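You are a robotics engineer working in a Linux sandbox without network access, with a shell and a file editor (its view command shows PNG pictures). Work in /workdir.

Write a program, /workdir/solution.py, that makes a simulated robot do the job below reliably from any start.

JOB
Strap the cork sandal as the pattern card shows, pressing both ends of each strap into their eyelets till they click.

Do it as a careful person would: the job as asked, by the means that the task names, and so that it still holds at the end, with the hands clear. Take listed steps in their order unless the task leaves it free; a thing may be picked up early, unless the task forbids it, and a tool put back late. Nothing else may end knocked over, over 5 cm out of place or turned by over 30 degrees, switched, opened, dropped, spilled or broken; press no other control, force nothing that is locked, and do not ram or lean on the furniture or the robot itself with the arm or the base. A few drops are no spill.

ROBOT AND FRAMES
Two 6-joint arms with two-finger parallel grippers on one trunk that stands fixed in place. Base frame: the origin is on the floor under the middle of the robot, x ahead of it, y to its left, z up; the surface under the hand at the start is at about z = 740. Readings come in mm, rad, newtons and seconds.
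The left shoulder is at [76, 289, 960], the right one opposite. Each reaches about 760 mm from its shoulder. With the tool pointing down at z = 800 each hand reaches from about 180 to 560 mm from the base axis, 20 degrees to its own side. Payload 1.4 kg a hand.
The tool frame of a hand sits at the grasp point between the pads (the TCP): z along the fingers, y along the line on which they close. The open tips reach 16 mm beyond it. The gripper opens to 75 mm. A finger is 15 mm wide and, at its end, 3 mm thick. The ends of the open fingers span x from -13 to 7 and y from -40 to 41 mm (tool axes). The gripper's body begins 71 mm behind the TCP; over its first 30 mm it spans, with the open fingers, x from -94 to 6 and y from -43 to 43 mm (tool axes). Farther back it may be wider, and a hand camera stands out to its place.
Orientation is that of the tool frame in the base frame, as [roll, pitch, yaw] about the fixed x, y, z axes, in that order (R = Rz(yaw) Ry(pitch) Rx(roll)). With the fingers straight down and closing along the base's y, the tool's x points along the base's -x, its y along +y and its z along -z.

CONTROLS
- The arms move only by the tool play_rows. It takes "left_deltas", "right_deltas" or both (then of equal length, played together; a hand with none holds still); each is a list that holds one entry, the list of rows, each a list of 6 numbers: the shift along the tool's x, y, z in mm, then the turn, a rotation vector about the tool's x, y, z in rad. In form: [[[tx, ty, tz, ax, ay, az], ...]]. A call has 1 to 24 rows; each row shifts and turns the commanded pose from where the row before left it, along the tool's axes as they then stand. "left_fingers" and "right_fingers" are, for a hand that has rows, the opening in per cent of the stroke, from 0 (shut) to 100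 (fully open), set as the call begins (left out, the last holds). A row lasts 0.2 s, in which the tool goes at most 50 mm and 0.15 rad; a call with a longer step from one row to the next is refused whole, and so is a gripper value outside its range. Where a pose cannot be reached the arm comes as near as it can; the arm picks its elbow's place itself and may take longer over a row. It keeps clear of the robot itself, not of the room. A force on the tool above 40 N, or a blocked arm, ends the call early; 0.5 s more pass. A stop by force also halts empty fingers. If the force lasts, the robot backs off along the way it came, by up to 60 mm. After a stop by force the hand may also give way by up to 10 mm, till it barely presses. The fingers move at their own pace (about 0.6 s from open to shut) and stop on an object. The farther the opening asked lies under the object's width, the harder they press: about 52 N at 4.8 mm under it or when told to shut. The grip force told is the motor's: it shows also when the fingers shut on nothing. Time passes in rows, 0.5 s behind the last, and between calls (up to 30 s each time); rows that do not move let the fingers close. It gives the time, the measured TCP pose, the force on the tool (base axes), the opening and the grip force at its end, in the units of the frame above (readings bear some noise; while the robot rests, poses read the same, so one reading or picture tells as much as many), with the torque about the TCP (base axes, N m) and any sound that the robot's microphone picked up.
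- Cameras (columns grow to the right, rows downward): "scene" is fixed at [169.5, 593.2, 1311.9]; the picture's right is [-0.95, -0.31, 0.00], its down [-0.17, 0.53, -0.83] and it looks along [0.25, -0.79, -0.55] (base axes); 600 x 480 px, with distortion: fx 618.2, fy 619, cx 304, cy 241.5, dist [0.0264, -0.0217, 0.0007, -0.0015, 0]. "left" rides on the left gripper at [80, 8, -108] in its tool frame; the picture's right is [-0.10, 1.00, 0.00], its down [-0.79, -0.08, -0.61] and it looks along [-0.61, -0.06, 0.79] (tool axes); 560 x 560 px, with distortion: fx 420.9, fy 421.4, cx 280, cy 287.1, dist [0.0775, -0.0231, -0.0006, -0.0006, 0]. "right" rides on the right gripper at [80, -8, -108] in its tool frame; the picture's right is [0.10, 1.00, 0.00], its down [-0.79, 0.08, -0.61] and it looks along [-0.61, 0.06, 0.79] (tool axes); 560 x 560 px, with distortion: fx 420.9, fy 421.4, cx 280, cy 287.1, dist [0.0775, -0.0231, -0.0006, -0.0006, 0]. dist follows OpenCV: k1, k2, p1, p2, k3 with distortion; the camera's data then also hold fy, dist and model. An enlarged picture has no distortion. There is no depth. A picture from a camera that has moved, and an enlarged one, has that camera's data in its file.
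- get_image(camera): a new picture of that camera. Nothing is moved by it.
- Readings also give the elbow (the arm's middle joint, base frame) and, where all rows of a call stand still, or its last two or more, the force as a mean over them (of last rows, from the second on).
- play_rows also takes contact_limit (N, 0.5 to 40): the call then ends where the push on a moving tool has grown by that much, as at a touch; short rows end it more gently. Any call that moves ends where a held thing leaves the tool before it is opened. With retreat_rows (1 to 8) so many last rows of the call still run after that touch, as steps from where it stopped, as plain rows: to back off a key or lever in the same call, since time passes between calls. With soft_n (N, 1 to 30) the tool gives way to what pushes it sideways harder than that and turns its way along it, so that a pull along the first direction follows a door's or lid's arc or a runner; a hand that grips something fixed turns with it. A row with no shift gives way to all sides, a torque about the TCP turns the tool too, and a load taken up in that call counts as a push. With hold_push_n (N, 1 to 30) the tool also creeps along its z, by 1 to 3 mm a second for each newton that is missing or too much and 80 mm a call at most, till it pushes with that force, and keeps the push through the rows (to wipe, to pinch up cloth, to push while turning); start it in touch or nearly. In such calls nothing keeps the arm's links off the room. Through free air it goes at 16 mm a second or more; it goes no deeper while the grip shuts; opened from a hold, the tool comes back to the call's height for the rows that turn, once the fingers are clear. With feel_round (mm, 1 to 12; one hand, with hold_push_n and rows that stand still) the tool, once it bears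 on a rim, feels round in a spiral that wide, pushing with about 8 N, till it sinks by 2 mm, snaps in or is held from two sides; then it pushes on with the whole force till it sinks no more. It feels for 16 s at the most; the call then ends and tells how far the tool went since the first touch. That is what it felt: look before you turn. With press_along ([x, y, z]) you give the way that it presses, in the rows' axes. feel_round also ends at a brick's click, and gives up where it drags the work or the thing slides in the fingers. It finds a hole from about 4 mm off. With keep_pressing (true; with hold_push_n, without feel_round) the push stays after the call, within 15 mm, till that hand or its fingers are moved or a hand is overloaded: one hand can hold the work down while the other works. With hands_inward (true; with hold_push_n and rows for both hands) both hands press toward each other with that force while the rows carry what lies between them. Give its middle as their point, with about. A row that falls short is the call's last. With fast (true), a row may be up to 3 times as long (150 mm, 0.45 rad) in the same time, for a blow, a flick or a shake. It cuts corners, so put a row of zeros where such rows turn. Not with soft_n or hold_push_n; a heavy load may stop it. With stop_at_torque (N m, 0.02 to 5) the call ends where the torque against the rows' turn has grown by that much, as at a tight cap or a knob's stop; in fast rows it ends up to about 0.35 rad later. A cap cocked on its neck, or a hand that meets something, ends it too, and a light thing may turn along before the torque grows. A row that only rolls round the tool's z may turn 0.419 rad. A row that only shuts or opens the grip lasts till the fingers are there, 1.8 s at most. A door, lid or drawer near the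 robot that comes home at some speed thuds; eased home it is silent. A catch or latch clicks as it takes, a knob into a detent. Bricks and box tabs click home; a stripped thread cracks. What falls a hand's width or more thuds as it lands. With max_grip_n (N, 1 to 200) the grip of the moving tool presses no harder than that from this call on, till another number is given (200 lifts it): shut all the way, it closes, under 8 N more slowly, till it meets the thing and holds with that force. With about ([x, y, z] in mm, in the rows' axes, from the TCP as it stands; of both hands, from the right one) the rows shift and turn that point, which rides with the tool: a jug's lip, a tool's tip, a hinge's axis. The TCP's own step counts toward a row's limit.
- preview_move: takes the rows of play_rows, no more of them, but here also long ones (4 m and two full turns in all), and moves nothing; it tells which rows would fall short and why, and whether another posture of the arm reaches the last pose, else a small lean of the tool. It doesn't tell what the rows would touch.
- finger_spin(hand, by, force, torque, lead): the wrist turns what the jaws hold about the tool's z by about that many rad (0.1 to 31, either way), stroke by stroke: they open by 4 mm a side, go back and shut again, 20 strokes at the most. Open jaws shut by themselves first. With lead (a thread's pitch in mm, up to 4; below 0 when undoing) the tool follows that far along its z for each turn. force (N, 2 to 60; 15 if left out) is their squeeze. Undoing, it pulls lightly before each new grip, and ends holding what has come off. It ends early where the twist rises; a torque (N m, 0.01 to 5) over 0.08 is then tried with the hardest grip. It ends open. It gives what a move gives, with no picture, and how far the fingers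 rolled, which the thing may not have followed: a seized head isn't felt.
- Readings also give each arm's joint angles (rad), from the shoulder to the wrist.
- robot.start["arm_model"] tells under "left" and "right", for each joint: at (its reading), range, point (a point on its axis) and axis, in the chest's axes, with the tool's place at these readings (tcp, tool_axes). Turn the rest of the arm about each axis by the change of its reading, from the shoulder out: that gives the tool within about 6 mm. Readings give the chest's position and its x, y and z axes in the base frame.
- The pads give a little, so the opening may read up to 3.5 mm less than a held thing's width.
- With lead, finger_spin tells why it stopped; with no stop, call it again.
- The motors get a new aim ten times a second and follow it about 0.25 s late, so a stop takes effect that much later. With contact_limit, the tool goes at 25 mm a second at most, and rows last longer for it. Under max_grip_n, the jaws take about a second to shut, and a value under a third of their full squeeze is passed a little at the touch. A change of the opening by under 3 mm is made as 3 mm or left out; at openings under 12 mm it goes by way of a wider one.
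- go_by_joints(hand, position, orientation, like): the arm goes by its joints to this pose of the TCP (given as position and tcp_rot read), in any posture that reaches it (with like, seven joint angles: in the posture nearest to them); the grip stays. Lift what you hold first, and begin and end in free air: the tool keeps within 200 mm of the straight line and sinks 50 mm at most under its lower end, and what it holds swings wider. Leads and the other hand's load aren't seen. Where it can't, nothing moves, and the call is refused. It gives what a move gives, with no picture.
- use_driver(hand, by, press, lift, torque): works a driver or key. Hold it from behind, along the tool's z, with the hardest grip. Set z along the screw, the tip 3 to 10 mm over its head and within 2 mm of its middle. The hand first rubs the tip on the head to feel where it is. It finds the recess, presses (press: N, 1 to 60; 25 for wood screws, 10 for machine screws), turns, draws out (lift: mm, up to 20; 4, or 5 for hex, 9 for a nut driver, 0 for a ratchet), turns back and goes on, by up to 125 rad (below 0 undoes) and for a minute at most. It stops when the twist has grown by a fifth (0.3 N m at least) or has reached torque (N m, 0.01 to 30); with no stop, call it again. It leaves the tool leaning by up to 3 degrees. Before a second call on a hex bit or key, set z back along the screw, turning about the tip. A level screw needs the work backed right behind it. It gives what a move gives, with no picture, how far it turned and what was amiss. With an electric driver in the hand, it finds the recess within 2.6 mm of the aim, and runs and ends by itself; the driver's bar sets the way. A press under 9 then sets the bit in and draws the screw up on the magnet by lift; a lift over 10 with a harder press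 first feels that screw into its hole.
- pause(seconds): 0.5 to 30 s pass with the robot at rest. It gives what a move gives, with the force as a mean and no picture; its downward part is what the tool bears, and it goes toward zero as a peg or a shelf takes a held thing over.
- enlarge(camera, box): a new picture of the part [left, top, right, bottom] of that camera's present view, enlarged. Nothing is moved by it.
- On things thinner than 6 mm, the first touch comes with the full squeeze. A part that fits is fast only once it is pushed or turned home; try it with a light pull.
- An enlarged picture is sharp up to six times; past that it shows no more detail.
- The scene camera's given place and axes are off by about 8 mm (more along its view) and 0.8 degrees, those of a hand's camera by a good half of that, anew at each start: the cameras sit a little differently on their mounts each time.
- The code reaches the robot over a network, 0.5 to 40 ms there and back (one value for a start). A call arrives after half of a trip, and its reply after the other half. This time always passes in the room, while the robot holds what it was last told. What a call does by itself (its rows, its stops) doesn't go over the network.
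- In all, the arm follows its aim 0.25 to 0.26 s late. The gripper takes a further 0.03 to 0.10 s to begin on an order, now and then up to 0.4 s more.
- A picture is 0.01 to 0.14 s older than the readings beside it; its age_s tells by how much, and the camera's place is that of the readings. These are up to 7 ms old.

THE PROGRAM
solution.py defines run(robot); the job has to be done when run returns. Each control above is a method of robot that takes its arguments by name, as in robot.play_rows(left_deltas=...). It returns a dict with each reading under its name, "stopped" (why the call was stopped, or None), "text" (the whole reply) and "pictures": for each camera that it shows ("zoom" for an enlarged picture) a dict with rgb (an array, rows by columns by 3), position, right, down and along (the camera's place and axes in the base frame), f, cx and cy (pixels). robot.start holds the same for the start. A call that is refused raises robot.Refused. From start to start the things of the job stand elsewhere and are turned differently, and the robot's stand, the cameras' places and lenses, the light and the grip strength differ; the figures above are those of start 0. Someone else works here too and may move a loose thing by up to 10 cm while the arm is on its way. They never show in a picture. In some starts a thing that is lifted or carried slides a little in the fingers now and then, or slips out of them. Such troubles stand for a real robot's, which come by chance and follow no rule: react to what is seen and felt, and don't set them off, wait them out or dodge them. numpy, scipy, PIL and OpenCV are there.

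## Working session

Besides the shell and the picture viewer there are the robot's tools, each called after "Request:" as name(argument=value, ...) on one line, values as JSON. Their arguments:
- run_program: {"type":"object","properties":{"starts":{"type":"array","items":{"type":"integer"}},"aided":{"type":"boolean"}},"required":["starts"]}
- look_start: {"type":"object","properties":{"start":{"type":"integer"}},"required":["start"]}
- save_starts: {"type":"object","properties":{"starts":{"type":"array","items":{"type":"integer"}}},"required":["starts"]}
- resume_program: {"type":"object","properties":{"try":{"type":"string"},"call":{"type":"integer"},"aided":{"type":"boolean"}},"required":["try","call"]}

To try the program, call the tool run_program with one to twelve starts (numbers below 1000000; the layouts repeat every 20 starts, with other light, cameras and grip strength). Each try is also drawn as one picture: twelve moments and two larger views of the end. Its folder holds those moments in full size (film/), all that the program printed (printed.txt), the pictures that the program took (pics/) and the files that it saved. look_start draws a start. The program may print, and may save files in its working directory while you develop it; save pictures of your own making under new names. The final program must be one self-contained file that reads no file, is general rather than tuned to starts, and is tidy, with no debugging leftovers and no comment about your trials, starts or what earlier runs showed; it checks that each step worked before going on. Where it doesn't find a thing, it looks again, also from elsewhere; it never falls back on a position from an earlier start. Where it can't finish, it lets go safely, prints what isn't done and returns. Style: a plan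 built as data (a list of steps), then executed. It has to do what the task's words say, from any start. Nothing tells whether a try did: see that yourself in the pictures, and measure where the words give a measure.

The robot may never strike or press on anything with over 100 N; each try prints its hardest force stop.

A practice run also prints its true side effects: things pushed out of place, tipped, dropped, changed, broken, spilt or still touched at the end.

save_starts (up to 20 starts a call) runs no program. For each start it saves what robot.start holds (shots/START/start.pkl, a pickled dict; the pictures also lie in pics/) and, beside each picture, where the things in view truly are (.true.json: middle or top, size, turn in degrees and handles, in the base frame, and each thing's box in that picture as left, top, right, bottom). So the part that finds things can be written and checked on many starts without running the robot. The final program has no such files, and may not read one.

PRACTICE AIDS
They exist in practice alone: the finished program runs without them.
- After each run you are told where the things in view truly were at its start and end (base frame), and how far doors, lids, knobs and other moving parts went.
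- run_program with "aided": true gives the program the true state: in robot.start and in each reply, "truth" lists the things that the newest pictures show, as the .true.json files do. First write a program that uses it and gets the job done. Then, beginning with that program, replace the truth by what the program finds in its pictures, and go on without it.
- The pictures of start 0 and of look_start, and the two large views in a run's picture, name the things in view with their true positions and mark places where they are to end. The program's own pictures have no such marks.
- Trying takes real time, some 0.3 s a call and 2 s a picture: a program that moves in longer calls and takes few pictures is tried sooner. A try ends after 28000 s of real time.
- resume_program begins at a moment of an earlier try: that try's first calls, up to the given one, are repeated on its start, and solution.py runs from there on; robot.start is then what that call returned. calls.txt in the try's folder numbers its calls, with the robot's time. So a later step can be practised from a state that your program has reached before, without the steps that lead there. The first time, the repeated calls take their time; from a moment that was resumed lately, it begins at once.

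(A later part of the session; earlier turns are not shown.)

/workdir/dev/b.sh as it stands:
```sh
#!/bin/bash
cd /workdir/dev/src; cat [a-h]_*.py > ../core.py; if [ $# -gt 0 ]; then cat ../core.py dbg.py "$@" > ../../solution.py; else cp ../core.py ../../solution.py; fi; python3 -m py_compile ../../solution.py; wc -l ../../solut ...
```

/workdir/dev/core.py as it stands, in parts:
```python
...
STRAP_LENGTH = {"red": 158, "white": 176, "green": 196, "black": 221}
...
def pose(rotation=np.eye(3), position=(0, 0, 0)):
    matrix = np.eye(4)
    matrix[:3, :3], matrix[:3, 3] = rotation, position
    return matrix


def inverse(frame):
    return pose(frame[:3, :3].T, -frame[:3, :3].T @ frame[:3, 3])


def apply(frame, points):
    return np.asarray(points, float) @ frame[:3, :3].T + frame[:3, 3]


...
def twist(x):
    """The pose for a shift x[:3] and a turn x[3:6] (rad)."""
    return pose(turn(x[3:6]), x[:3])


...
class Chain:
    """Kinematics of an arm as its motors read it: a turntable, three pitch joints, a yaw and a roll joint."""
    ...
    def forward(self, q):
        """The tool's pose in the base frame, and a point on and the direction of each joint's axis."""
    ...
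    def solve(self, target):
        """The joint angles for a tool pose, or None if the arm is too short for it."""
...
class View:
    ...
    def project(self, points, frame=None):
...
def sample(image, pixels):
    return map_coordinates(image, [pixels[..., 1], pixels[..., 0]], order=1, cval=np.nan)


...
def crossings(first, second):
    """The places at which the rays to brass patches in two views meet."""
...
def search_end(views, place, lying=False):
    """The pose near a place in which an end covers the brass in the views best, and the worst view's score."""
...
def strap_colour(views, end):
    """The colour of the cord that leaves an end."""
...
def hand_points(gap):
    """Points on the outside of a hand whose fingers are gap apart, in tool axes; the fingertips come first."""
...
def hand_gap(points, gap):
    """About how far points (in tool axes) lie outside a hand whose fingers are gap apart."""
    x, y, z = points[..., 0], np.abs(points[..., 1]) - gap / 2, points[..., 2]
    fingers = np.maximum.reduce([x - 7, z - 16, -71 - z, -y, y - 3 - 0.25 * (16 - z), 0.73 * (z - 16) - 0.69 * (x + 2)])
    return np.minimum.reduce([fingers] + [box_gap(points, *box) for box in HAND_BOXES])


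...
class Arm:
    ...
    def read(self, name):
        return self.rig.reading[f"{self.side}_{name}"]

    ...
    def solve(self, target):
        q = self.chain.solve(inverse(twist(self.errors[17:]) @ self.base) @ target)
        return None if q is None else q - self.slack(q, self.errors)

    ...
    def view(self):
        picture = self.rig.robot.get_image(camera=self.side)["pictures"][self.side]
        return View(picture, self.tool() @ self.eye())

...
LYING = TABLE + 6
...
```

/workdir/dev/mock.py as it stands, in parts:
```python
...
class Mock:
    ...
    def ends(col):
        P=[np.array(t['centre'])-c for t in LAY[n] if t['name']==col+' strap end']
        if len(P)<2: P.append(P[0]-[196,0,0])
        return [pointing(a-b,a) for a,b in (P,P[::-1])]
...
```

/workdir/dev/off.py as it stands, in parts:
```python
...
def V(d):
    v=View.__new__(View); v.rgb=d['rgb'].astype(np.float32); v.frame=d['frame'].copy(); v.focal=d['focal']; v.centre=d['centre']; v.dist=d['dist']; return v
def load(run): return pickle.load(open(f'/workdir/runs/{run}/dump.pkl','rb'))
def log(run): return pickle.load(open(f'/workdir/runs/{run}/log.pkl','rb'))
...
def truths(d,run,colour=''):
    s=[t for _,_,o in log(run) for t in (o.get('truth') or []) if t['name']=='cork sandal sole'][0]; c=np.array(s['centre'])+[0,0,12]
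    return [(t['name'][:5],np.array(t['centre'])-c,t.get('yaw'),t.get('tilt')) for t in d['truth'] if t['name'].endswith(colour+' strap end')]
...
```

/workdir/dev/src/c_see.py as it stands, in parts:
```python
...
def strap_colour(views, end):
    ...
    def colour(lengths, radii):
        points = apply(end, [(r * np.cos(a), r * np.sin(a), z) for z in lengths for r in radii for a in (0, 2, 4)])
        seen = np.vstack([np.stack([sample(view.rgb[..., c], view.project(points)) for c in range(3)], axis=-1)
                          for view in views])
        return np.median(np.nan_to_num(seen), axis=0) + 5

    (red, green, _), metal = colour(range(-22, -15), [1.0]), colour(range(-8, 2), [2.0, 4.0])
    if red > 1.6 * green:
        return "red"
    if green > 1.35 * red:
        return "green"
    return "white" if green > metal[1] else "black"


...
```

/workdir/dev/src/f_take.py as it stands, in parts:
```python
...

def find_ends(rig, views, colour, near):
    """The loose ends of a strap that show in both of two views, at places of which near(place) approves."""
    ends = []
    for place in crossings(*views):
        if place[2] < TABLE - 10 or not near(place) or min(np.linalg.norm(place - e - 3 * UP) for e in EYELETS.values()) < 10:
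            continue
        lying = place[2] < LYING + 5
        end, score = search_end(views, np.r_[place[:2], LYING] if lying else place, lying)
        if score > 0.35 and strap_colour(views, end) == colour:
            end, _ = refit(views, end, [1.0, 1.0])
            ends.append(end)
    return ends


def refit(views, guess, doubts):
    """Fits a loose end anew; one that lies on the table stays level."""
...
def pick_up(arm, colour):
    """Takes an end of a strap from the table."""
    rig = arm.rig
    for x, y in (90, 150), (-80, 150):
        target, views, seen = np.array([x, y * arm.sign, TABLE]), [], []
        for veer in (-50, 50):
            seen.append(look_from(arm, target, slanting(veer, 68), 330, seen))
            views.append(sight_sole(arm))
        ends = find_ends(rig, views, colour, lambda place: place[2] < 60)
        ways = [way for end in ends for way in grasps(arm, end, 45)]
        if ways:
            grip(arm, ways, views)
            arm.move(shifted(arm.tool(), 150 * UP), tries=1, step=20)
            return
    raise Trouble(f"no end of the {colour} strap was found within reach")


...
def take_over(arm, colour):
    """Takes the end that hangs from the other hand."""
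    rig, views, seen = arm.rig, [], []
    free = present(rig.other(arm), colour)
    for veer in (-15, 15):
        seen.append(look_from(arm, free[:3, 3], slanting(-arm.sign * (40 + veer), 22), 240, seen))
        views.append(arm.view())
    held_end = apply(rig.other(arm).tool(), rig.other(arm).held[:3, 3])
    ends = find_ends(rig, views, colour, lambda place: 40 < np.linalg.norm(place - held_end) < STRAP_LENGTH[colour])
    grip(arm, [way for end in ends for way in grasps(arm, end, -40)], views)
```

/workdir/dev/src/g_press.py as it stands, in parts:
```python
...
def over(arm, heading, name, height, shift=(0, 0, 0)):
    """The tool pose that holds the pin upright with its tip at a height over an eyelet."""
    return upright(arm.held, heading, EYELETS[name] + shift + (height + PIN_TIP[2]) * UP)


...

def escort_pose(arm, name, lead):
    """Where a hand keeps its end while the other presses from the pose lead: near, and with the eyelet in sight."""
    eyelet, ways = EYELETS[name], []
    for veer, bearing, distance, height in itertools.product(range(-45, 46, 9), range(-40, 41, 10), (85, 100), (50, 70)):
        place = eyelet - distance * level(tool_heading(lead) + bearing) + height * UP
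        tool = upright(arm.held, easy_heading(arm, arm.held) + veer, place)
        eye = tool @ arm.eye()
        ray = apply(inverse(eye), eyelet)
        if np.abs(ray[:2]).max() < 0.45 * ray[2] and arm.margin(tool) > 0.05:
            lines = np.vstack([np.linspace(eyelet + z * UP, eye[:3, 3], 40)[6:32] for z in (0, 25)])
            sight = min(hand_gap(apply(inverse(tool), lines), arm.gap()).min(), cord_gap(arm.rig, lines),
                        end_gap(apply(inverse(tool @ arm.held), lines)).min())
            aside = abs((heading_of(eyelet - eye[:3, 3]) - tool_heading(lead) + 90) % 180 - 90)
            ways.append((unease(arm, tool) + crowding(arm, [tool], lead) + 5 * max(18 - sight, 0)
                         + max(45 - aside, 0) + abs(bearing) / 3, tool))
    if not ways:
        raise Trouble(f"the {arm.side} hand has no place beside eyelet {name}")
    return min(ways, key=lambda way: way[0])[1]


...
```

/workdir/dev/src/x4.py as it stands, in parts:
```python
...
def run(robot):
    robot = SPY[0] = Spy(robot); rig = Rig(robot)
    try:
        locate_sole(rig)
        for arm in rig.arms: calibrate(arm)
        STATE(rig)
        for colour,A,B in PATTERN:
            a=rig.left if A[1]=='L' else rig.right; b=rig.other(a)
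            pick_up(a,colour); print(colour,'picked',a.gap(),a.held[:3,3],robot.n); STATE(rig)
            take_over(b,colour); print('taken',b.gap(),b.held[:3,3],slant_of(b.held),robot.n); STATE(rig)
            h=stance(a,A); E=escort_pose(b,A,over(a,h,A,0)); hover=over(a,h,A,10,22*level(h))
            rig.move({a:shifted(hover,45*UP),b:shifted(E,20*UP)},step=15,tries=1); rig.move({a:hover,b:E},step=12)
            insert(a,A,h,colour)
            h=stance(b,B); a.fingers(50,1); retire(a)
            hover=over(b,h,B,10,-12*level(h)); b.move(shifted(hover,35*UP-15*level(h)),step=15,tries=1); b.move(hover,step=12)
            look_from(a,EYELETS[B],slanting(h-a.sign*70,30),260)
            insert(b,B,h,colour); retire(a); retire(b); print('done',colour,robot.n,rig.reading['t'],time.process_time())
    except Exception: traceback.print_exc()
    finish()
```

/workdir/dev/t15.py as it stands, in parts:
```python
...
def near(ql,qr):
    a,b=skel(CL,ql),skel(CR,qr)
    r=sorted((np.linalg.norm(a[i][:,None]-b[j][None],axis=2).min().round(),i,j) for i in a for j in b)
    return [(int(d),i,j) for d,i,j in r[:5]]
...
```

View /workdir/view/m.png

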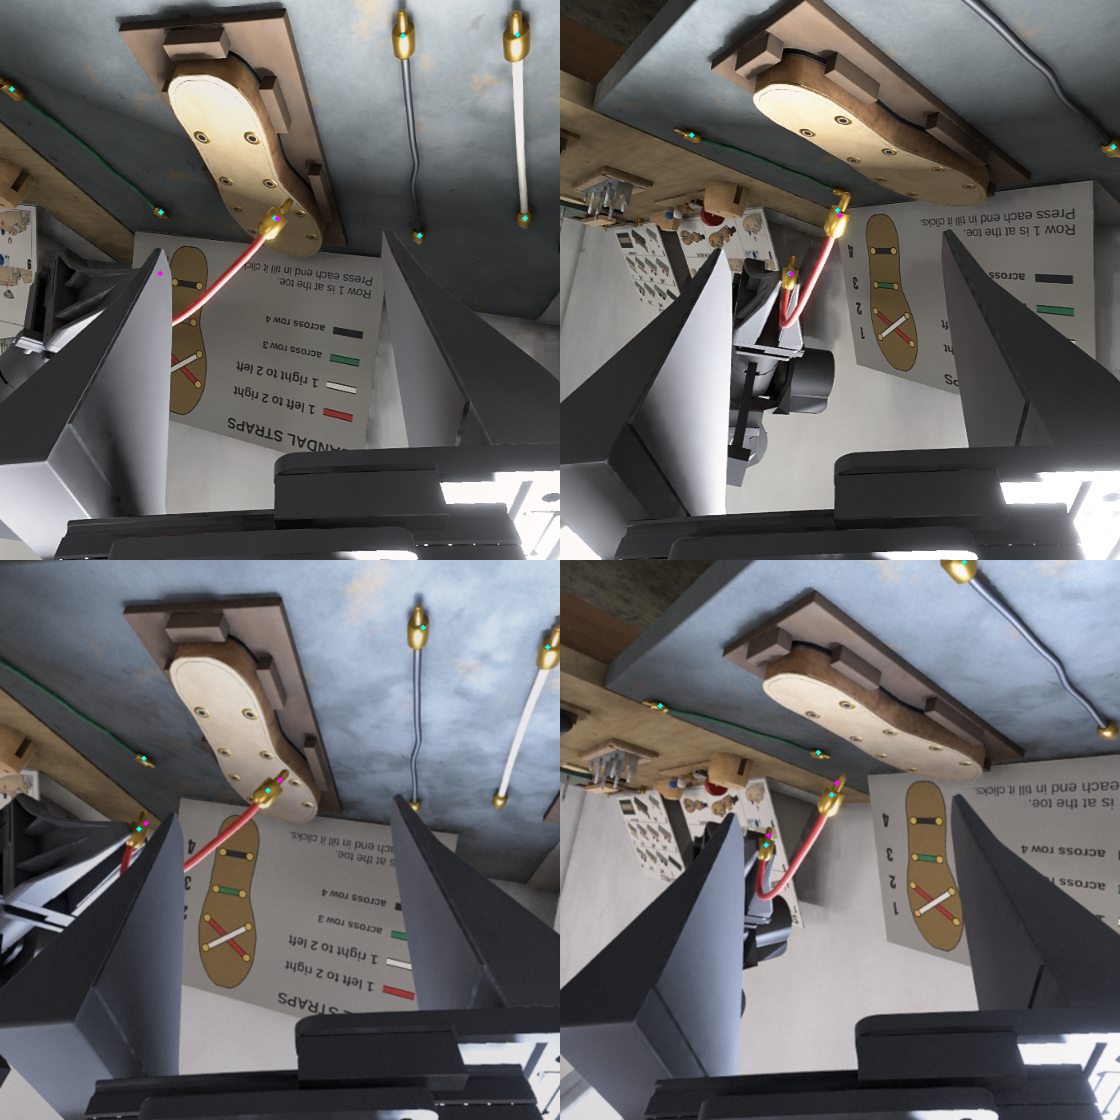

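```bash
cd /workdir && cat > dev/t32.py <<'E'
exec(open('/workdir/dev/off.py').read())
L=log('025_start0'); st=L[0][2]
C={h:Chain(st,h) for h in('left','right')}
print(C['left'].limits.T)
P=lambda o,h:pose(Rotation.from_euler('xyz',o[h+'_tcp_rot']).as_matrix(),o[h+'_position'])
n,k,o=L[112]; print(o['text'][:900])
T={}
for h in C:
    c=P(L[111][2],h)
    for r in k[h+'_deltas'][0]: c=c@twist(np.array(r)); print(h,c[:3,3],C[h].solve(c))
    T[h]=c
b=inverse(T['left'])@T['right']
print(hand_gap(apply(b,hand_points(10)),10).min(),hand_gap(apply(inverse(b),hand_points(10)),10).min())
for h in C: print(h,C[h].forward(C[h].solve(T[h]))[1])
E
python3 dev/t32.py; ls runs/025_start0/film
```

```text
[[-2.58 -1.54  0.03 -1.54  0.03 -2.06]
 [ 3.02  2.06  3.05  1.54  3.11  2.06]]
t: 136.9
left_position: [343.8, -40.8, 890.9]
left_tcp_rot: [-2.965, 0.705, 3.01]
left_force: [1.5, -6.3, -4.0]
left_torque: [0.05, 0.07, -0.18]
left_grip_width: 10.6
left_gripper_force: 52.3
left_joint angles: [0.951, 0.304, 0.0, 1.953, 0.241, 1.925, 0.637]
left_elbow: [117.1, 219.0, 1212.2]
right_position: [370.3, -129.5, 859.6]
right_tcp_rot: [3.061, -0.836, 1.91]
right_force: [-5.1, 5.3, 3.4]
right_torque: [-0.14, 0.03, 0.03]
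right_grip_width: 10.6
right_gripper_force: 52.3
right_joint angles: [0.063, 0.613, 0.0, 1.913, 0.798, 0.747, 1.251]
right_elbow: [231.0, -289.0, 1176.0]
left joints allow a turn about the tool's z of: [2.793, -1.396]
right joints allow a turn about the tool's z of: [0.698, -3.491]
chest position: [-0.1, -0.0, 959.8]
chest axes: [[1.0, 0.0, 0.0], [0.0, 1.0, 0.0], [0.0, 0.0, 1.0]]
left [285.38 -14.21 875.37] [ 0.97  0.45  1.68  0.78  1.55 -0.23]
left [291.11 -15.45 874.77] [ 0.97  0.43  1.71  0.73  1.6  -0.15]
left [296.92 -16.87 874.52] [ 0.96  0.42  1.74  0.68  1.64 -0.06]
left [302.82 -18.44 874.66] [0.96 0.4  1.76 0.63 1.68 0.03]
left [308.84 -20.13 875.24] [0.96 0.39 1.79 0.57 1.73 0.12]
left [314.98 -21.89 876.28] [0.96 0.37 1.82 0.52 1.77 0.2 ]
left [321.26 -23.66 877.82] [0.96 0.36 1.85 0.47 1.81 0.29]
left [327.67 -25.38 879.92] [0.96 0.35 1.87 0.42 1.85 0.38]
left [334.2 -27.  882.6] [0.95 0.33 1.9  0.37 1.9  0.46]
left [340.83 -28.44 885.91] [0.95 0.32 1.93 0.31 1.94 0.55]
left [347.54 -29.62 889.87] [0.95 0.3  1.96 0.26 1.98 0.64]
right [ 310.26 -102.02  891.43] [0.18 0.33 2.17 0.71 0.77 1.4 ]
right [ 316.22 -105.25  887.67] [0.17 0.36 2.15 0.72 0.77 1.38]
right [ 322.17 -108.47  883.9 ] [0.15 0.39 2.12 0.73 0.77 1.36]
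right [ 328.13 -111.69  880.13] [0.14 0.42 2.1  0.73 0.77 1.34]
right [ 334.09 -114.92  876.36] [0.13 0.45 2.07 0.74 0.78 1.33]
right [ 340.05 -118.14  872.6 ] [0.12 0.47 2.05 0.75 0.78 1.31]
right [ 346.01 -121.37  868.83] [0.1  0.5  2.02 0.76 0.78 1.29]
right [ 351.97 -124.59  865.06] [0.09 0.53 1.99 0.77 0.78 1.28]
right [ 357.92 -127.81  861.3 ] [0.08 0.56 1.97 0.78 0.78 1.27]
right [ 363.88 -131.04  857.53] [0.07 0.59 1.94 0.79 0.79 1.25]
right [ 369.84 -134.26  853.76] [0.06 0.61 1.91 0.8  0.79 1.24]
48.86595129569322 48.84285068522783
left [[  59.9   300.    918.9 ]
 [  71.47  283.72  959.8 ]
 [ 117.09  219.77 1211.81]
 [ 249.36   34.58 1102.92]
 [ 293.03  -26.59 1065.86]
 [ 296.85   -7.59 1016.46]]
right [[  59.9  -300.    918.9 ]
 [  79.84 -298.81  959.8 ]
 [ 231.82 -289.58 1175.43]
 [ 422.61 -278.11 1010.8 ]
 [ 447.83 -276.67  930.84]
 [ 402.93 -254.35  913.53]]
00_0s.png
01_13s.png
02_25s.png
03_38s.png
04_50s.png
05_63s.png
06_70s.png
07_82s.png
08_97s.png
09_112s.png
10_127s.png
11_137s.png
```

```bash
cd /workdir && cat > dev/t33.py <<'E'
exec(open('/workdir/dev/off.py').read())
import os
for run in sorted(os.listdir('runs')):
    if run[:3]<'020' or not os.path.exists(f'runs/{run}/dump.pkl'): continue
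    for d in load(run):
        if d['name']!='find_ends' or not d['truth']: continue
        try: views=[V(v) for v in d['args'][1]]
        except Exception: continue
        T=truths(d,run)
        for p in crossings(*views):
            t=min(T,key=lambda t:np.linalg.norm(t[1]-p))
            if np.linalg.norm(t[1]-p)>14: continue
            lying=p[2]<LYING+5
            end,s=search_end(views,np.r_[p[:2],LYING] if lying else p,lying)
            def colour(lengths, radii):
                points = apply(end, [(r * np.cos(a), r * np.sin(a), z) for z in lengths for r in radii for a in (0, 2, 4)])
                seen = np.vstack([np.stack([sample(view.rgb[..., c], view.project(points)) for c in range(3)], axis=-1) for view in views])
                return np.nan_to_num(seen)+5
            c=colour(range(-22,-15),[1.0]); m=np.median(colour(range(-8,2),[2.,4.]),axis=0)
            print(run,t[0],'%.2f'%s,np.median(c,axis=0).round(),m.round(),np.percentile(c[:,0]/c[:,1],[25,50,75]),strap_colour(views,end))
E
python3 dev/t33.py | sort -k2,2
```

```text
025_start2 black 0.20 [46. 42. 34.] [130. 104.  56.] [0.93 1.   1.  ] black
025_start9 black 0.51 [57. 57. 55.] [111.  88.  41.] [0.96 1.01 1.11] black
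022_start0 green 0.50 [53. 78. 68.] [115.  88.  39.] [0.68 0.7  0.72] green
022_start0 green 0.55 [ 86. 162. 129.] [181. 146.  66.] [0.54 0.55 0.56] green
022_start2 green 0.49 [ 74. 124.  99.] [192. 151.  68.] [0.57 0.61 0.63] green
022_start2 green 0.56 [77. 70. 56.] [106.  82.  37.] [0.98 1.09 1.17] black
022_start9 green 0.68 [40. 75. 54.] [108.  82.  33.] [0.52 0.54 0.54] green
024_start0 green 0.54 [ 93. 168. 138.] [168. 134.  62.] [0.53 0.55 0.56] green
024_start0 green 0.57 [50. 82. 66.] [115.  90.  39.] [0.6  0.63 0.64] green
024_start2 green 0.47 [ 77. 134. 104.] [188. 150.  68.] [0.56 0.59 0.62] green
024_start2 green 0.50 [108.  93.  63.] [114.  87.  38.] [1.11 1.13 1.16] white
024_start9 green 0.20 [34. 35. 34.] [39. 41. 36.] [0.96 0.98 1.  ] black
024_start9 green 0.66 [36. 68. 49.] [111.  84.  35.] [0.52 0.53 0.53] green
024_start9 green 0.66 [40. 77. 55.] [115.  87.  35.] [0.53 0.53 0.55] green
024_start9 green 0.68 [38. 72. 51.] [114.  86.  34.] [0.52 0.52 0.54] green
025_start0 green 0.53 [ 89. 162. 132.] [176. 143.  66.] [0.53 0.55 0.56] green
025_start0 green 0.54 [49. 80. 64.] [110.  85.  35.] [0.63 0.67 0.7 ] green
025_start2 green 0.37 [38. 43. 40.] [86. 66. 30.] [0.74 0.88 0.95] black
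025_start2 green 0.45 [ 79. 139. 107.] [195. 153.  69.] [0.55 0.56 0.58] green
025_start9 green 0.24 [29. 30. 30.] [38. 38. 32.] [0.97 0.99 1.  ] black
025_start9 green 0.62 [52. 65. 59.] [108.  83.  34.] [0.7  0.81 0.85] black
025_start9 green 0.70 [38. 72. 51.] [108.  81.  33.] [0.51 0.52 0.53] green
022_start0 red s 0.50 [236. 111. 114.] [143. 110.  47.] [2.07 2.17 2.23] red
022_start0 red s 0.59 [107.  50.  46.] [109.  84.  37.] [2.04 2.57 2.85] red
022_start0 red s 0.62 [195. 106. 100.] [145. 114.  49.] [1.71 1.98 2.58] red
022_start2 red s 0.37 [162.  77.  76.] [191. 152.  68.] [1.74 2.19 2.54] red
022_start2 red s 0.49 [155.  84.  86.] [111.  86.  39.] [1.68 2.02 2.71] red
022_start2 red s 0.54 [183. 107.  85.] [140. 112.  52.] [1.19 1.85 2.86] red
022_start2 red s 0.55 [184.  75.  76.] [182. 142.  62.] [2.18 2.32 2.51] red
022_start9 red s 0.70 [105.  40.  38.] [109.  83.  34.] [2.52 2.59 2.67] red
024_start0 red s 0.47 [218. 105. 110.] [144. 113.  48.] [1.88 2.1  2.22] red
024_start2 red s 0.35 [158.  75.  74.] [193. 154.  69.] [1.76 2.18 2.54] red
024_start2 red s 0.50 [118.  51.  44.] [100.  80.  38.] [1.73 2.06 2.47] red
024_start2 red s 0.53 [191.  79.  79.] [182. 141.  62.] [2.23 2.33 2.43] red
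024_start2 red s 0.56 [190.  96.  90.] [148. 117.  54.] [1.17 1.92 2.64] red
024_start9 red s 0.52 [175.  80.  77.] [140. 108.  46.] [2.07 2.2  2.43] red
024_start9 red s 0.63 [86. 33. 30.] [103.  78.  32.] [2.55 2.61 2.64] red
024_start9 red s 0.70 [109.  41.  39.] [108.  82.  33.] [2.56 2.64 2.71] red
025_start0 red s 0.45 [179. 111. 116.] [151. 118.  51.] [1.24 1.84 2.07] red
025_start0 red s 0.58 [127.  47.  43.] [118.  94.  42.] [2.41 2.55 2.85] red
025_start0 red s 0.60 [216. 105. 104.] [149. 117.  50.] [1.84 2.05 2.73] red
025_start2 red s 0.32 [171.  79.  78.] [193. 153.  70.] [1.65 2.25 2.59] red
025_start2 red s 0.45 [140.  52.  52.] [102.  78.  37.] [2.23 2.39 2.8 ] red
025_start2 red s 0.45 [171.  77.  79.] [186. 145.  65.] [1.69 2.11 2.49] red
025_start2 red s 0.54 [152. 127.  85.] [132. 103.  46.] [1.12 1.17 1.23] white
025_start9 red s 0.56 [238. 163. 144.] [171. 136.  58.] [1.13 1.49 2.64] white
025_start9 red s 0.72 [98. 37. 35.] [101.  76.  30.] [2.58 2.66 2.76] red
```

```bash
cd /workdir && python3 - <<'E'
import re
def sub(f,a,b):
    s=open(f).read(); assert s.count(a)==1,(f,a,s.count(a)); open(f,'w').write(s.replace(a,b))
sub('dev/src/c_see.py','''        return np.median(np.nan_to_num(seen), axis=0) + 5

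    (red, green, _), metal = colour(range(-22, -15), [1.0]), colour(range(-8, 2), [2.0, 4.0])
    if red > 1.6 * green:
        return "red"
    if green > 1.35 * red:
        return "green"
    return "white" if green > metal[1] else "black"
''','''        return np.nan_to_num(seen).T + 5

    (red, green, _), metal = colour(range(-22, -15), [1.0]), colour(range(-8, 2), [2.0, 4.0])
    if np.percentile(red / green, 75) > 1.6:
        return "red"
    if np.percentile(green / red, 75) > 1.35:
        return "green"
    return "white" if np.median(green) > np.median(metal[1]) else "black"
''')
sub('dev/src/f_take.py','''def find_ends(rig, views, colour, near):
    """The loose ends of a strap that show in both of two views, at places of which near(place) approves."""''','''def find_ends(views, near):
    """The loose ends that show in both of two views, at places of which near(place) approves."""''')
sub('dev/src/f_take.py','''        if score > 0.35 and strap_colour(views, end) == colour:
            end, _ = refit(views, end, [1.0, 1.0])
            ends.append(end)''','''        if score > 0.35:
            ends.append(refit(views, end, [1.0, 1.0])[0])''')
sub('dev/src/f_take.py','''        ends = find_ends(rig, views, colour, lambda place: place[2] < 60)
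''','''        ends = [end for end in find_ends(views, lambda place: place[2] < 60) if strap_colour(views, end) == colour]
''')
sub('dev/src/f_take.py','''    ends = find_ends(rig, views, colour, lambda place: 40 < np.linalg.norm(place - held_end) < STRAP_LENGTH[colour])
''','''    ends = find_ends(views, lambda place: np.linalg.norm(place - free[:3, 3]) < 50 < np.linalg.norm(place - held_end))
''')
sub('dev/src/g_press.py','def escort_pose(arm, name, lead):','def escort_pose(arm, name, lead, colour):')
sub('dev/src/g_press.py','''itertools.product(range(-45, 46, 9), range(-40, 41, 10), (85, 100), (50, 70)):
        place = eyelet - distance * level''','''itertools.product(range(-45, 46, 9), range(-40, 41, 10), (0.4, 0.45), (0.25, 0.3)):
        distance, height = distance * STRAP_LENGTH[colour], height * STRAP_LENGTH[colour]
        place = eyelet - distance * level''')
sub('dev/src/x4.py','over(a,h,A,0))','over(a,h,A,0),colour)')
E
cat dev/t30.py; cat dev/mock.py
```

```text
exec(open('/workdir/dev/mock.py').read())
def info(arm,T,o=None): return 'h%4d m%.2f r%3d c%3d'%(tool_heading(T),arm.margin(T),room(arm,T,OPENING,o),clearance(T,OPENING,400))
for n in [int(a) for a in sys.argv[1:]]:
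    rig,c,ends=mock(n); print('layout',n,c)
    for col,A,B in PATTERN:
        t0=time.time(); a=rig.left if A[1]=='L' else rig.right; b=rig.other(a)
        ways=[w for end in ends(col) for w in grasps(a,end,45)]
        cost,end,held=min(ways,key=lambda w:w[0]); T=end@inverse(held); s='%-5s pick %3d a%d y%4d spin%3d %s'%(col,cost,held[1,3],end[1,3],np.degrees(np.arcsin(T[2,1])),info(a,T))
        a.move(shifted(T,150*UP)); a.fingers(0); a.held=hold(45)
        free=present(a,col); cost,_,held=min(grasps(b,free,-40),key=lambda w:w[0]); T=free@inverse(held)
        s+=' | pres %s %s | take %3d spin%3d %s'%(a.tool()[:3,3].round(),info(a,a.tool()),cost,np.degrees(np.arcsin(T[2,1])),info(b,T))
        b.move(T); b.fingers(0); b.held=hold(-40)
        h=stance(a,A); lead=over(a,h,A,0); E=escort_pose(b,A,lead); rig.move({a:lead,b:E}); eye=(E@b.eye())[:3,3]
        s+='\n        first %s | escort %s aside %d at %s'%(info(a,over(a,h,A,-10)),info(b,E),(heading_of(EYELETS[A]-eye)-h+90)%180-90,((E@b.held)[:3,3]-EYELETS[A]).round())
        rig.filled[A]=col; a.held=None; a.fingers(OPENING); a.move(backed_off(a.tool(),60)); retire(a)
        h=stance(b,B); b.move(over(b,h,B,0)); s+=' | second %s'%info(b,over(b,h,B,-10))
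        d=look_from(a,EYELETS[B],slanting(h-a.sign*70,30),260); s+=' | obs aside %d dip %d dist %d sight %d'%((heading_of(d)-h+90)%180-90,90-degrees_between(d,-UP),np.linalg.norm(d),sight_room(a,EYELETS[B]-d,EYELETS[B]))
        rig.filled[B]=col; b.held=None; b.fingers(OPENING); b.move(backed_off(b.tool(),60)); retire(a); retire(b)
        print(s,'t%.0f'%(time.time()-t0))
exec(open('/workdir/dev/off.py').read())
LAY=pickle.load(open('/workdir/dev/lay.pkl','rb'))
class Mock:
    class Refused(Exception): pass
    def __init__(s,n):
        s.start=pickle.load(open(f'/workdir/shots/{n}/start.pkl','rb')); s.o=dict(s.start); s.n=0
    def preview_move(s,**k): return dict(text='every row is in reach')
    def play_rows(s,**k):
        o=dict(s.o); s.n+=1
        for h in ('left','right'):
            T=pose(Rotation.from_euler('xyz',o[h+'_tcp_rot']).as_matrix(),o[h+'_position'])
            for r in k.get(h+'_deltas',[[]])[0]: T=T@twist(np.array(r))
            o[h+'_position']=T[:3,3]; o[h+'_tcp_rot']=Rotation.from_matrix(T[:3,:3]).as_euler('xyz')
            if h+'_fingers' in k: o[h+'_grip_width']=max(k[h+'_fingers']*.75,10.5)
        o['text']=''; o['stopped']=None; s.o=o; return o
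def mock(n):
    rig=Rig(Mock(n)); c=np.array([t['centre'] for t in LAY[n] if t['name']=='cork sandal sole']+[[385 if n==16 else 485,-69 if n==16 else -119,760]])[0]+[0,0,12]
    rig.left.base=rig.right.base=pose(position=-c); rig.move({a:rest_pose(a) for a in rig.arms},tries=1)
    def ends(col):
        P=[np.array(t['centre'])-c for t in LAY[n] if t['name']==col+' strap end']
        if len(P)<2: P.append(P[0]-[196,0,0])
        return [pointing(a-b,a) for a,b in (P,P[::-1])]
    return rig,c,ends
```

```bash
cd /workdir && sed -i 's/escort_pose(b,A,lead)/escort_pose(b,A,lead,col)/' dev/t30.py && dev/b.sh x4.py && python3 dev/t30.py 0 2 9 | grep -v pick
```

```text
1299 ../../solution.py
layout 0 [335. -69. 772.]
        first h -75 m0.57 r 29 c  3 | escort h -77 m0.61 r 22 c 49 aside 10 at [-58.  41.  47.] | second h -51 m0.56 r 63 c  4 | obs aside 74 dip 29 dist 320 sight 12 t5
        first h  69 m0.33 r 15 c  3 | escort h  32 m0.55 r 17 c 54 aside -17 at [-15. -78.  53.] | second h  59 m0.66 r 11 c  4 | obs aside -83 dip 29 dist 320 sight 13 t7
        first h -78 m0.55 r 20 c  3 | escort h -50 m0.65 r 22 c 60 aside 8 at [11. 78. 59.] | second h -57 m0.64 r 25 c  4 | obs aside -74 dip 33 dist 320 sight 12 t7
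        first h  59 m0.33 r 23 c  1 | escort h  95 m0.44 r 20 c 68 aside 23 at [-44. -77.  66.] | second h  87 m0.45 r 21 c  4 | obs aside 49 dip 43 dist 320 sight 7 t8
layout 2 [ 485 -119  772]
        first h -87 m0.34 r  8 c  3 | escort h  -5 m0.26 r  9 c 49 aside 53 at [-4. 71. 47.] | second h -48 m0.22 r 64 c  4 | obs aside 86 dip 29 dist 320 sight 13 t4
        first h  78 m0.15 r 16 c  3 | escort h   5 m0.58 r 11 c 54 aside -45 at [-16. -77.  53.] | second h  59 m0.42 r 11 c  4 | obs aside -83 dip 29 dist 320 sight 13 t6
        first h -78 m0.37 r 20 c  3 | escort h  -5 m0.41 r 19 c 60 aside 46 at [-33.  82.  59.] | second h -51 m0.38 r 23 c  4 | obs aside 74 dip 29 dist 320 sight 12 t6
        first h  66 m0.31 r 26 c  3 | escort h   5 m0.57 r 22 c 68 aside -39 at [-49. -73.  66.] | second h  51 m0.69 r 22 c  4 | obs aside -74 dip 29 dist 320 sight 12 t8
layout 9 [435.  31. 772.]
        first h -75 m0.35 r  7 c  3 | escort h  -5 m0.58 r  7 c 49 aside 45 at [-18.  69.  47.] | second h -51 m0.51 r 63 c  4 | obs aside 74 dip 29 dist 320 sight 12 t5
        first h  84 m0.37 r 15 c  3 | escort h  14 m0.52 r 13 c 54 aside -43 at [ -8. -79.  53.] | second h  59 m0.43 r 11 c  4 | obs aside -83 dip 29 dist 320 sight 13 t6
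        first h -75 m0.35 r 19 c  3 | escort h  -5 m0.65 r 20 c 60 aside 41 at [-23.  85.  59.] | second h -51 m0.63 r 23 c  4 | obs aside 74 dip 29 dist 320 sight 12 t7
        first h  75 m0.48 r 29 c  3 | escort h  32 m0.68 r 21 c 68 aside -24 at [-23. -85.  66.] | second h  51 m0.64 r 22 c  4 | obs aside -74 dip 29 dist 320 sight 12 t8
```

Request:
run_program(starts=[0,9,2], aided=true)

```text
start 0: the program ran to its end; ended at 399 s after 440 calls; force stops 0; side effects: sa white strap a is still touched; sa white strap b is still touched; sa white strap is still touched; picture: runs/026_start0/film.png
truly, at the start (base frame, mm): red strap middle [291.0, -170.0, 744.0]; red strap end middle [215.0, -192.0, 746.0], turned -73.0 degrees; red strap end middle [366.0, -147.0, 746.0], turned -73.0 degrees; white strap middle [290.0, 94.0, 744.0]; white strap end middle [203.0, 106.0, 746.0], turned -98.0 degrees; white strap end middle [378.0, 82.0, 746.0], turned -98.0 degrees; green strap middle [424.0, -238.0, 744.0]; green strap end middle [326.0, -235.0, 746.0], turned -92.0 degrees; green strap end middle [522.0, -240.0, 746.0], turned -92.0 degrees; black strap middle [317.0, 39.0, 743.0]; black strap end middle [211.0, 6.0, 746.0], turned -73.0 degrees; black strap end middle [422.0, 72.0, 746.0], turned -73.0 degrees; heel plate middle [324.0, 214.0, 759.0], turned 180.0 degrees; heel tip middle [246.0, 214.0, 762.0], turned 180.0 degrees; block heel middle [399.0, 214.0, 764.0], turned 180.0 degrees; cork sandal sole middle [335.0, -69.0, 760.0], turned 0.0 degrees
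truly, at the end (base frame, mm): red strap middle [387.0, -73.0, 820.0]; red strap end middle [408.0, -37.0, 785.0], turned -159.0 degrees; red strap end middle [363.0, -105.0, 781.0], turned -168.0 degrees; white strap middle [329.0, -52.0, 845.0]; white strap end middle [295.0, -71.0, 823.0], turned -30.0 degrees; white strap end middle [364.0, -39.0, 786.0], turned -12.0 degrees; green strap middle [424.0, -238.0, 744.0]; black strap middle [317.0, 39.0, 743.0]; black strap end middle [211.0, 6.0, 746.0], turned -73.0 degrees; black strap end middle [422.0, 72.0, 746.0], turned -73.0 degrees; cork sandal sole middle [334.0, -70.0, 765.0], turned -1.0 degrees; pattern card middle [559.0, -20.0, 860.0], turned -92.0 degrees; block heel middle [399.0, 214.0, 764.0], turned 180.0 degrees; heel plate middle [324.0, 214.0, 759.0], turned 180.0 degrees; heel tip middle [246.0, 214.0, 762.0], turned 180.0 degrees; parts board middle [325.0, 262.0, 752.0], turned -90.0 degrees
] [ 8. 22.] [np.int64(1), 0] [1.4 0.6 2.5] [([-39.0, -3.0, 51.0], 4), ([30.0, 32.0, 12.0], 2)]
  374 pressed False pred [-0.54  0.31 -7.37] tip [ 0.06  0.33 -6.41] axis [-0.29 -2.6 ] [10. 13.] [np.int64(1), 0] [0.1 1.8 3.9] [([-40.0, -3.0, 51.0], 3), ([30.0, 33.0, 5.0], 4)]
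  382 aim pred [-0.37  0.47  3.64] tip [2.68 2.15 2.51] axis [ 0.15 -1.83] [ 5. 14.] [np.int64(1), 0] [-4.1  0.9 -2.1] [([-40.0, -3.0, 51.0], 3), ([28.0, 32.0, 14.0], 2)]
  389 aim pred [0.39 0.15 2.87] tip [ 0.6  -0.29  3.75] axis [ 1.75 -0.66] [6. 7.] [0, 0] [ 4.5  0.5 -1.6] [([-40.0, -3.0, 51.0], 3), ([28.0, 31.0, 14.0], 1)]
  396 aim pred [0.82 0.26 2.67] tip [ 0.65 -0.92  3.13] axis [ 2.32 -1.15] [8. 9.] [0, 0] [ 0.1 -0.1 -2.6] [([-40.0, -3.0, 51.0], 3), ([29.0, 31.0, 13.0], 3)]
  399 peck pred [ 0.31 -0.87 -0.34] tip [-1.73 -0.77 -0.61] axis [0.21 1.03] [ 8. 15.] [0, 0] [3.3 0.4 1.2] [([-40.0, -3.0, 51.0], 3), ([29.0, 31.0, 10.0], 3)]
  407 aim pred [-0.38  1.03  2.96] tip [-1.53  1.18  2.44] axis [-1.71  1.41] [ 8. 19.] [0, 0] [ 6.  -3.8 -5.3] [([-40.0, -3.0, 51.0], 3), ([29.0, 32.0, 13.0], 3)]
  414 aim pred [-0.37  0.57  3.59] tip [-0.69  1.6   2.85] axis [ 0.36 -0.61] [ 1. 15.] [np.int64(1), 0] [ 3.  -1.1 -2.7] [([-40.0, -3.0, 51.0], 3), ([29.0, 32.0, 15.0], 2)]
  419 aim pred [0.69 0.59 3.71] tip [0.02 0.47 3.85] axis [-1.51  1.6 ] [ 6. 19.] [0, 0] [-6.2  3.  -0.5] [([-40.0, -3.0, 51.0], 3), ([30.0, 31.0, 16.0], 3)]
  422 peck pred [-0.51  0.74 -3.61] tip [ 0.42  1.27 -4.21] axis [-1.98  1.15] [ 3. 13.] [np.int64(1), 0] [-5.4  2.4  1.4] [([-40.0, -3.0, 51.0], 3), ([29.0, 31.0, 9.0], 3)]
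  428 aim pred [0.17 0.77 3.19] tip [-0.63  0.55  3.23] axis [-0.12  0.6 ] [ 4. 20.] [0, 0] [ 1.9 -0.8 -2.2] [([-40.0, -3.0, 51.0], 3), ([29.0, 31.0, 15.0], 2)]
  433 aim pred [0.81 0.86 2.72] tip [2.16 2.2  1.83] axis [-0.98 -0.47] [ 3. 15.] [np.int64(1), 0] [-5.5  0.6  1.7] [([-40.0, -3.0, 51.0], 3), ([30.0, 31.0, 15.0], 2)]
  436 aim pred [0.09 0.76 4.  ] tip [-0.46  0.6   3.82] axis [ 0.18 -0.96] [ 2. 18.] [0, 0] [ 5.7 -0.5 -5.3] [([-40.0, -3.0, 51.0], 3), ([28.0, 31.0, 16.0], 2)]
  439 peck pred [-0.59 -0.08 -0.92] tip [-1.88 -0.95 -0.12] axis [ 0.25 -0.53] [ 4. 20.] [0, 0] [-3.7  3.   0.7] [([-40.0, -2.0, 51.0], 3), ([29.0, 30.0, 13.0], 2)]
Traceback (most recent call last):
  File "solution.py", line 1293, in run
    insert(a,A,h,colour)
    ~~~~~~^^^^^^^^^^^^^^
  File "solution.py", line 1279, in insert
    else: raise Trouble('no')
          ^^^^^^^^^^^^^^^^^^^
<run_path>.Trouble: no

start 9: the program ran to its end; ended at 238 s after 207 calls; force stops 0; side effects: none; picture: runs/026_start9/film.png
truly, at the start (base frame, mm): red strap middle [425.0, -52.0, 744.0]; red strap end middle [346.0, -63.0, 746.0], turned -82.0 degrees; red strap end middle [503.0, -41.0, 746.0], turned -82.0 degrees; white strap middle [408.0, 228.0, 744.0]; white strap end middle [322.0, 208.0, 746.0], turned -77.0 degrees; white strap end middle [494.0, 248.0, 746.0], turned -77.0 degrees; green strap middle [437.0, -161.0, 744.0]; green strap end middle [340.0, -177.0, 746.0], turned -80.0 degrees; green strap end middle [533.0, -144.0, 746.0], turned -80.0 degrees; black strap middle [426.0, 159.0, 743.0]; black strap end middle [315.0, 153.0, 746.0], turned -87.0 degrees; black strap end middle [536.0, 165.0, 746.0], turned -87.0 degrees; heel tip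 middle [346.0, 314.0, 762.0], turned 180.0 degrees; heel plate middle [424.0, 314.0, 759.0], turned 180.0 degrees; cork sandal sole middle [435.0, 31.0, 760.0], turned 0.0 degrees; cork filler middle [357.0, 402.0, 759.0], turned -180.0 degrees
truly, at the end (base frame, mm): red strap middle [492.0, 32.0, 811.0]; red strap end middle [509.0, 66.0, 775.0], turned -158.0 degrees; red strap end middle [466.0, -2.0, 775.0], turned -153.0 degrees; white strap middle [408.0, 228.0, 744.0]; white strap end middle [322.0, 208.0, 746.0], turned -77.0 degrees; white strap end middle [494.0, 248.0, 746.0], turned -77.0 degrees; green strap middle [437.0, -161.0, 744.0]; green strap end middle [340.0, -177.0, 746.0], turned -80.0 degrees; green strap end middle [533.0, -144.0, 746.0], turned -80.0 degrees; black strap middle [426.0, 159.0, 743.0]; black strap end middle [315.0, 153.0, 746.0], turned -87.0 degrees; black strap end middle [536.0, 165.0, 746.0], turned -87.0 degrees; heel tip middle [346.0, 314.0, 762.0], turned 180.0 degrees; heel plate middle [424.0, 314.0, 759.0], turned 180.0 degrees; cork sandal sole middle [436.0, 31.0, 760.0], turned 1.0 degrees; parts board middle [425.0, 362.0, 752.0], turned -90.0 degrees
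red picked 10.5 [ 0.1   0.   17.56] 86
taken 10.5 [ 7.03  0.   17.19] -39.74647325532573 109
  114 hover pred [  3.86 -20.42   9.83] tip [  2.3  -19.66   8.94] axis [-0.46  0.27] [12. 46.] [np.int64(2), np.int64(1)] [1.3 0.9 1. ] [([-12.0, 23.0, 47.0], 0), ([32.0, -54.0, 22.0], 0)]
  119 aim pred [ 0.63 -0.55  2.08] tip [ 2.42 -1.86  2.44] axis [0.07 0.1 ] [ 4. 28.] [np.int64(2), np.int64(1)] [-4.2 -0.9  0.4] [([-13.0, 24.0, 47.0], 0), ([32.0, -37.0, 15.0], 1)]
  125 aim pred [ 0.76 -0.65  3.33] tip [ 0.41 -1.78  2.52] axis [-0.11 -0.27] [ 4. 31.] [np.int64(2), np.int64(1)] [ 4.  -0.1 -0.7] [([-13.0, 24.0, 46.0], 0), ([30.0, -36.0, 15.0], 1)]
  132 aim pred [-1.6  -0.78  1.58] tip [-1.22 -0.99  1.63] axis [-0.29 -0.15] [ 4. 29.] [np.int64(2), np.int64(1)] [ 1.7 -0.1  0.3] [([-14.0, 24.0, 46.0], 0), ([28.0, -35.0, 14.0], 0)]
  135 peck pred [-0.59  0.25 -0.61] tip [ 0.02  0.14 -0.81] axis [-0.13  0.27] [ 4. 27.] [np.int64(2), 0] [ 6.4 -0.3  1. ] [([-14.0, 24.0, 46.0], 0), ([29.0, -34.0, 12.0], 0)]
   [145] ['heard: snap']
  149 pressed True pred [  0.15  -0.11 -10.64] tip [  0.05   0.88 -11.93] axis [-0.11  1.27] [4. 8.] [np.int64(2), 0] [-3.4 -0.3  2.1] [([-14.0, 25.0, 46.0], 0), ([29.0, -34.0, 3.0], 1)]
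  161 hover pred [-4.87  8.9  10.06] tip [-4.56  7.31 11.07] axis [ 1.01 -0.22] [29. 27.] [np.int64(3), np.int64(1)] [-2.6  1.8  0.3] [([69.0, 43.0, 24.0], 1), ([31.0, -33.0, 3.0], 2)]
  168 aim pred [-0.02  0.33  3.76] tip [0.12 0.78 3.62] axis [-0.52  0.6 ] [26. 23.] [np.int64(3), np.int64(1)] [-3.4  1.4 -0.4] [([74.0, 36.0, 16.0], 1), ([31.0, -33.0, 3.0], 2)]
  171 peck pred [ 0.28  0.77 -1.68] tip [ 0.28  0.11 -0.79] axis [-0.51  0.5 ] [18. 13.] [np.int64(3), np.int64(2)] [-0.3  1.2  4.2] [([74.0, 35.0, 12.0], 1), ([31.0, -33.0, 3.0], 2)]
   [180] ['heard: snap']
  184 pressed True pred [-0.04 -0.93 -9.78] tip [ -0.4   -0.56 -11.23] axis [0.11 0.22] [6. 0.] [np.int64(2), np.int64(1)] [-4.8  2.1  2.4] [([74.0, 35.0, 3.0], 0), ([31.0, -33.0, 3.0], 2)]
done red 190 213.4 37.8110124
Traceback (most recent call last):
  File "solution.py", line 1289, in run
    pick_up(a,colour); print(colour,'picked',a.gap(),a.held[:3,3],robot.n); STATE(rig)
    ~~~~~~~^^^^^^^^^^
  File "solution.py", line 1071, in pick_up
    grip(arm, ways, views)
    ~~~~^^^^^^^^^^^^^^^^^^
  File "solution.py", line 1047, in grip
    raise Trouble("the strap's end is no longer where it was seen")
<run_path>.Trouble: the strap's end is no longer where it was seen

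start 2: the program ran to its end; ended at 127 s after 186 calls; force stops 0; side effects: sa red strap b is still touched; picture: runs/026_start2/film.png
truly, at the start (base frame, mm): red strap middle [509.0, -245.0, 744.0]; red strap end middle [430.0, -241.0, 746.0], turned -93.0 degrees; red strap end middle [588.0, -249.0, 746.0], turned -93.0 degrees; white strap middle [476.0, 90.0, 744.0]; white strap end middle [388.0, 89.0, 746.0], turned -89.0 degrees; white strap end middle [564.0, 93.0, 746.0], turned -89.0 degrees; green strap middle [450.0, -327.0, 744.0]; green strap end middle [359.0, -364.0, 746.0], turned -68.0 degrees; green strap end middle [540.0, -289.0, 746.0], turned -68.0 degrees; black strap middle [479.0, 18.0, 743.0]; black strap end middle [369.0, 18.0, 746.0], turned -90.0 degrees; black strap end middle [590.0, 19.0, 746.0], turned -90.0 degrees; unsoled court shoe middle [475.0, 371.0, 830.0], turned -180.0 degrees; stretcher handle middle [300.0, -538.0, 766.0], turned 90.0 degrees; leather sole middle [475.0, 495.0, 782.0], turned -180.0 degrees; spindle rest middle [300.0, -640.0, 752.0], turned -90.0 degrees
truly, at the end (base frame, mm): red strap middle [387.0, -96.0, 903.0]; red strap end middle [380.0, -42.0, 855.0], turned 174.0 degrees; red strap end middle [393.0, -139.0, 884.0], turned -155.0 degrees; white strap middle [476.0, 90.0, 744.0]; white strap end middle [388.0, 89.0, 746.0], turned -89.0 degrees; white strap end middle [564.0, 93.0, 746.0], turned -89.0 degrees; green strap middle [450.0, -327.0, 744.0]; green strap end middle [359.0, -364.0, 746.0], turned -68.0 degrees; green strap end middle [540.0, -289.0, 746.0], turned -68.0 degrees; black strap middle [479.0, 18.0, 743.0]; black strap end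 middle [369.0, 18.0, 746.0], turned -90.0 degrees; black strap end middle [590.0, 19.0, 746.0], turned -90.0 degrees; cork sandal sole middle [485.0, -119.0, 760.0], turned 0.0 degrees; block heel middle [549.0, 164.0, 764.0], turned 180.0 degrees; pattern card middle [714.0, -117.0, 860.0], turned -92.0 degrees; parts board middle [475.0, 212.0, 752.0], turned -90.0 degrees
red picked 10.7 [-1.16  0.   18.06] 94
Traceback (most recent call last):
  File "solution.py", line 1290, in run
    take_over(b,colour); print('taken',b.gap(),b.held[:3,3],slant_of(b.held),robot.n); STATE(rig)
    ~~~~~~~~~^^^^^^^^^^
  File "solution.py", line 1112, in take_over
    grip(arm, [way for end in ends for way in grasps(arm, end, -40)], views)
    ~~~~^^^^^^^^^^^^^^^^^^^^^^^^^^^^^^^^^^^^^^^^^^^^^^^^^^^^^^^^^^^^^^^^^^^^
  File "solution.py", line 1047, in grip
    raise Trouble("the strap's end is no longer where it was seen")
<run_path>.Trouble: the strap's end is no longer where it was seen
```

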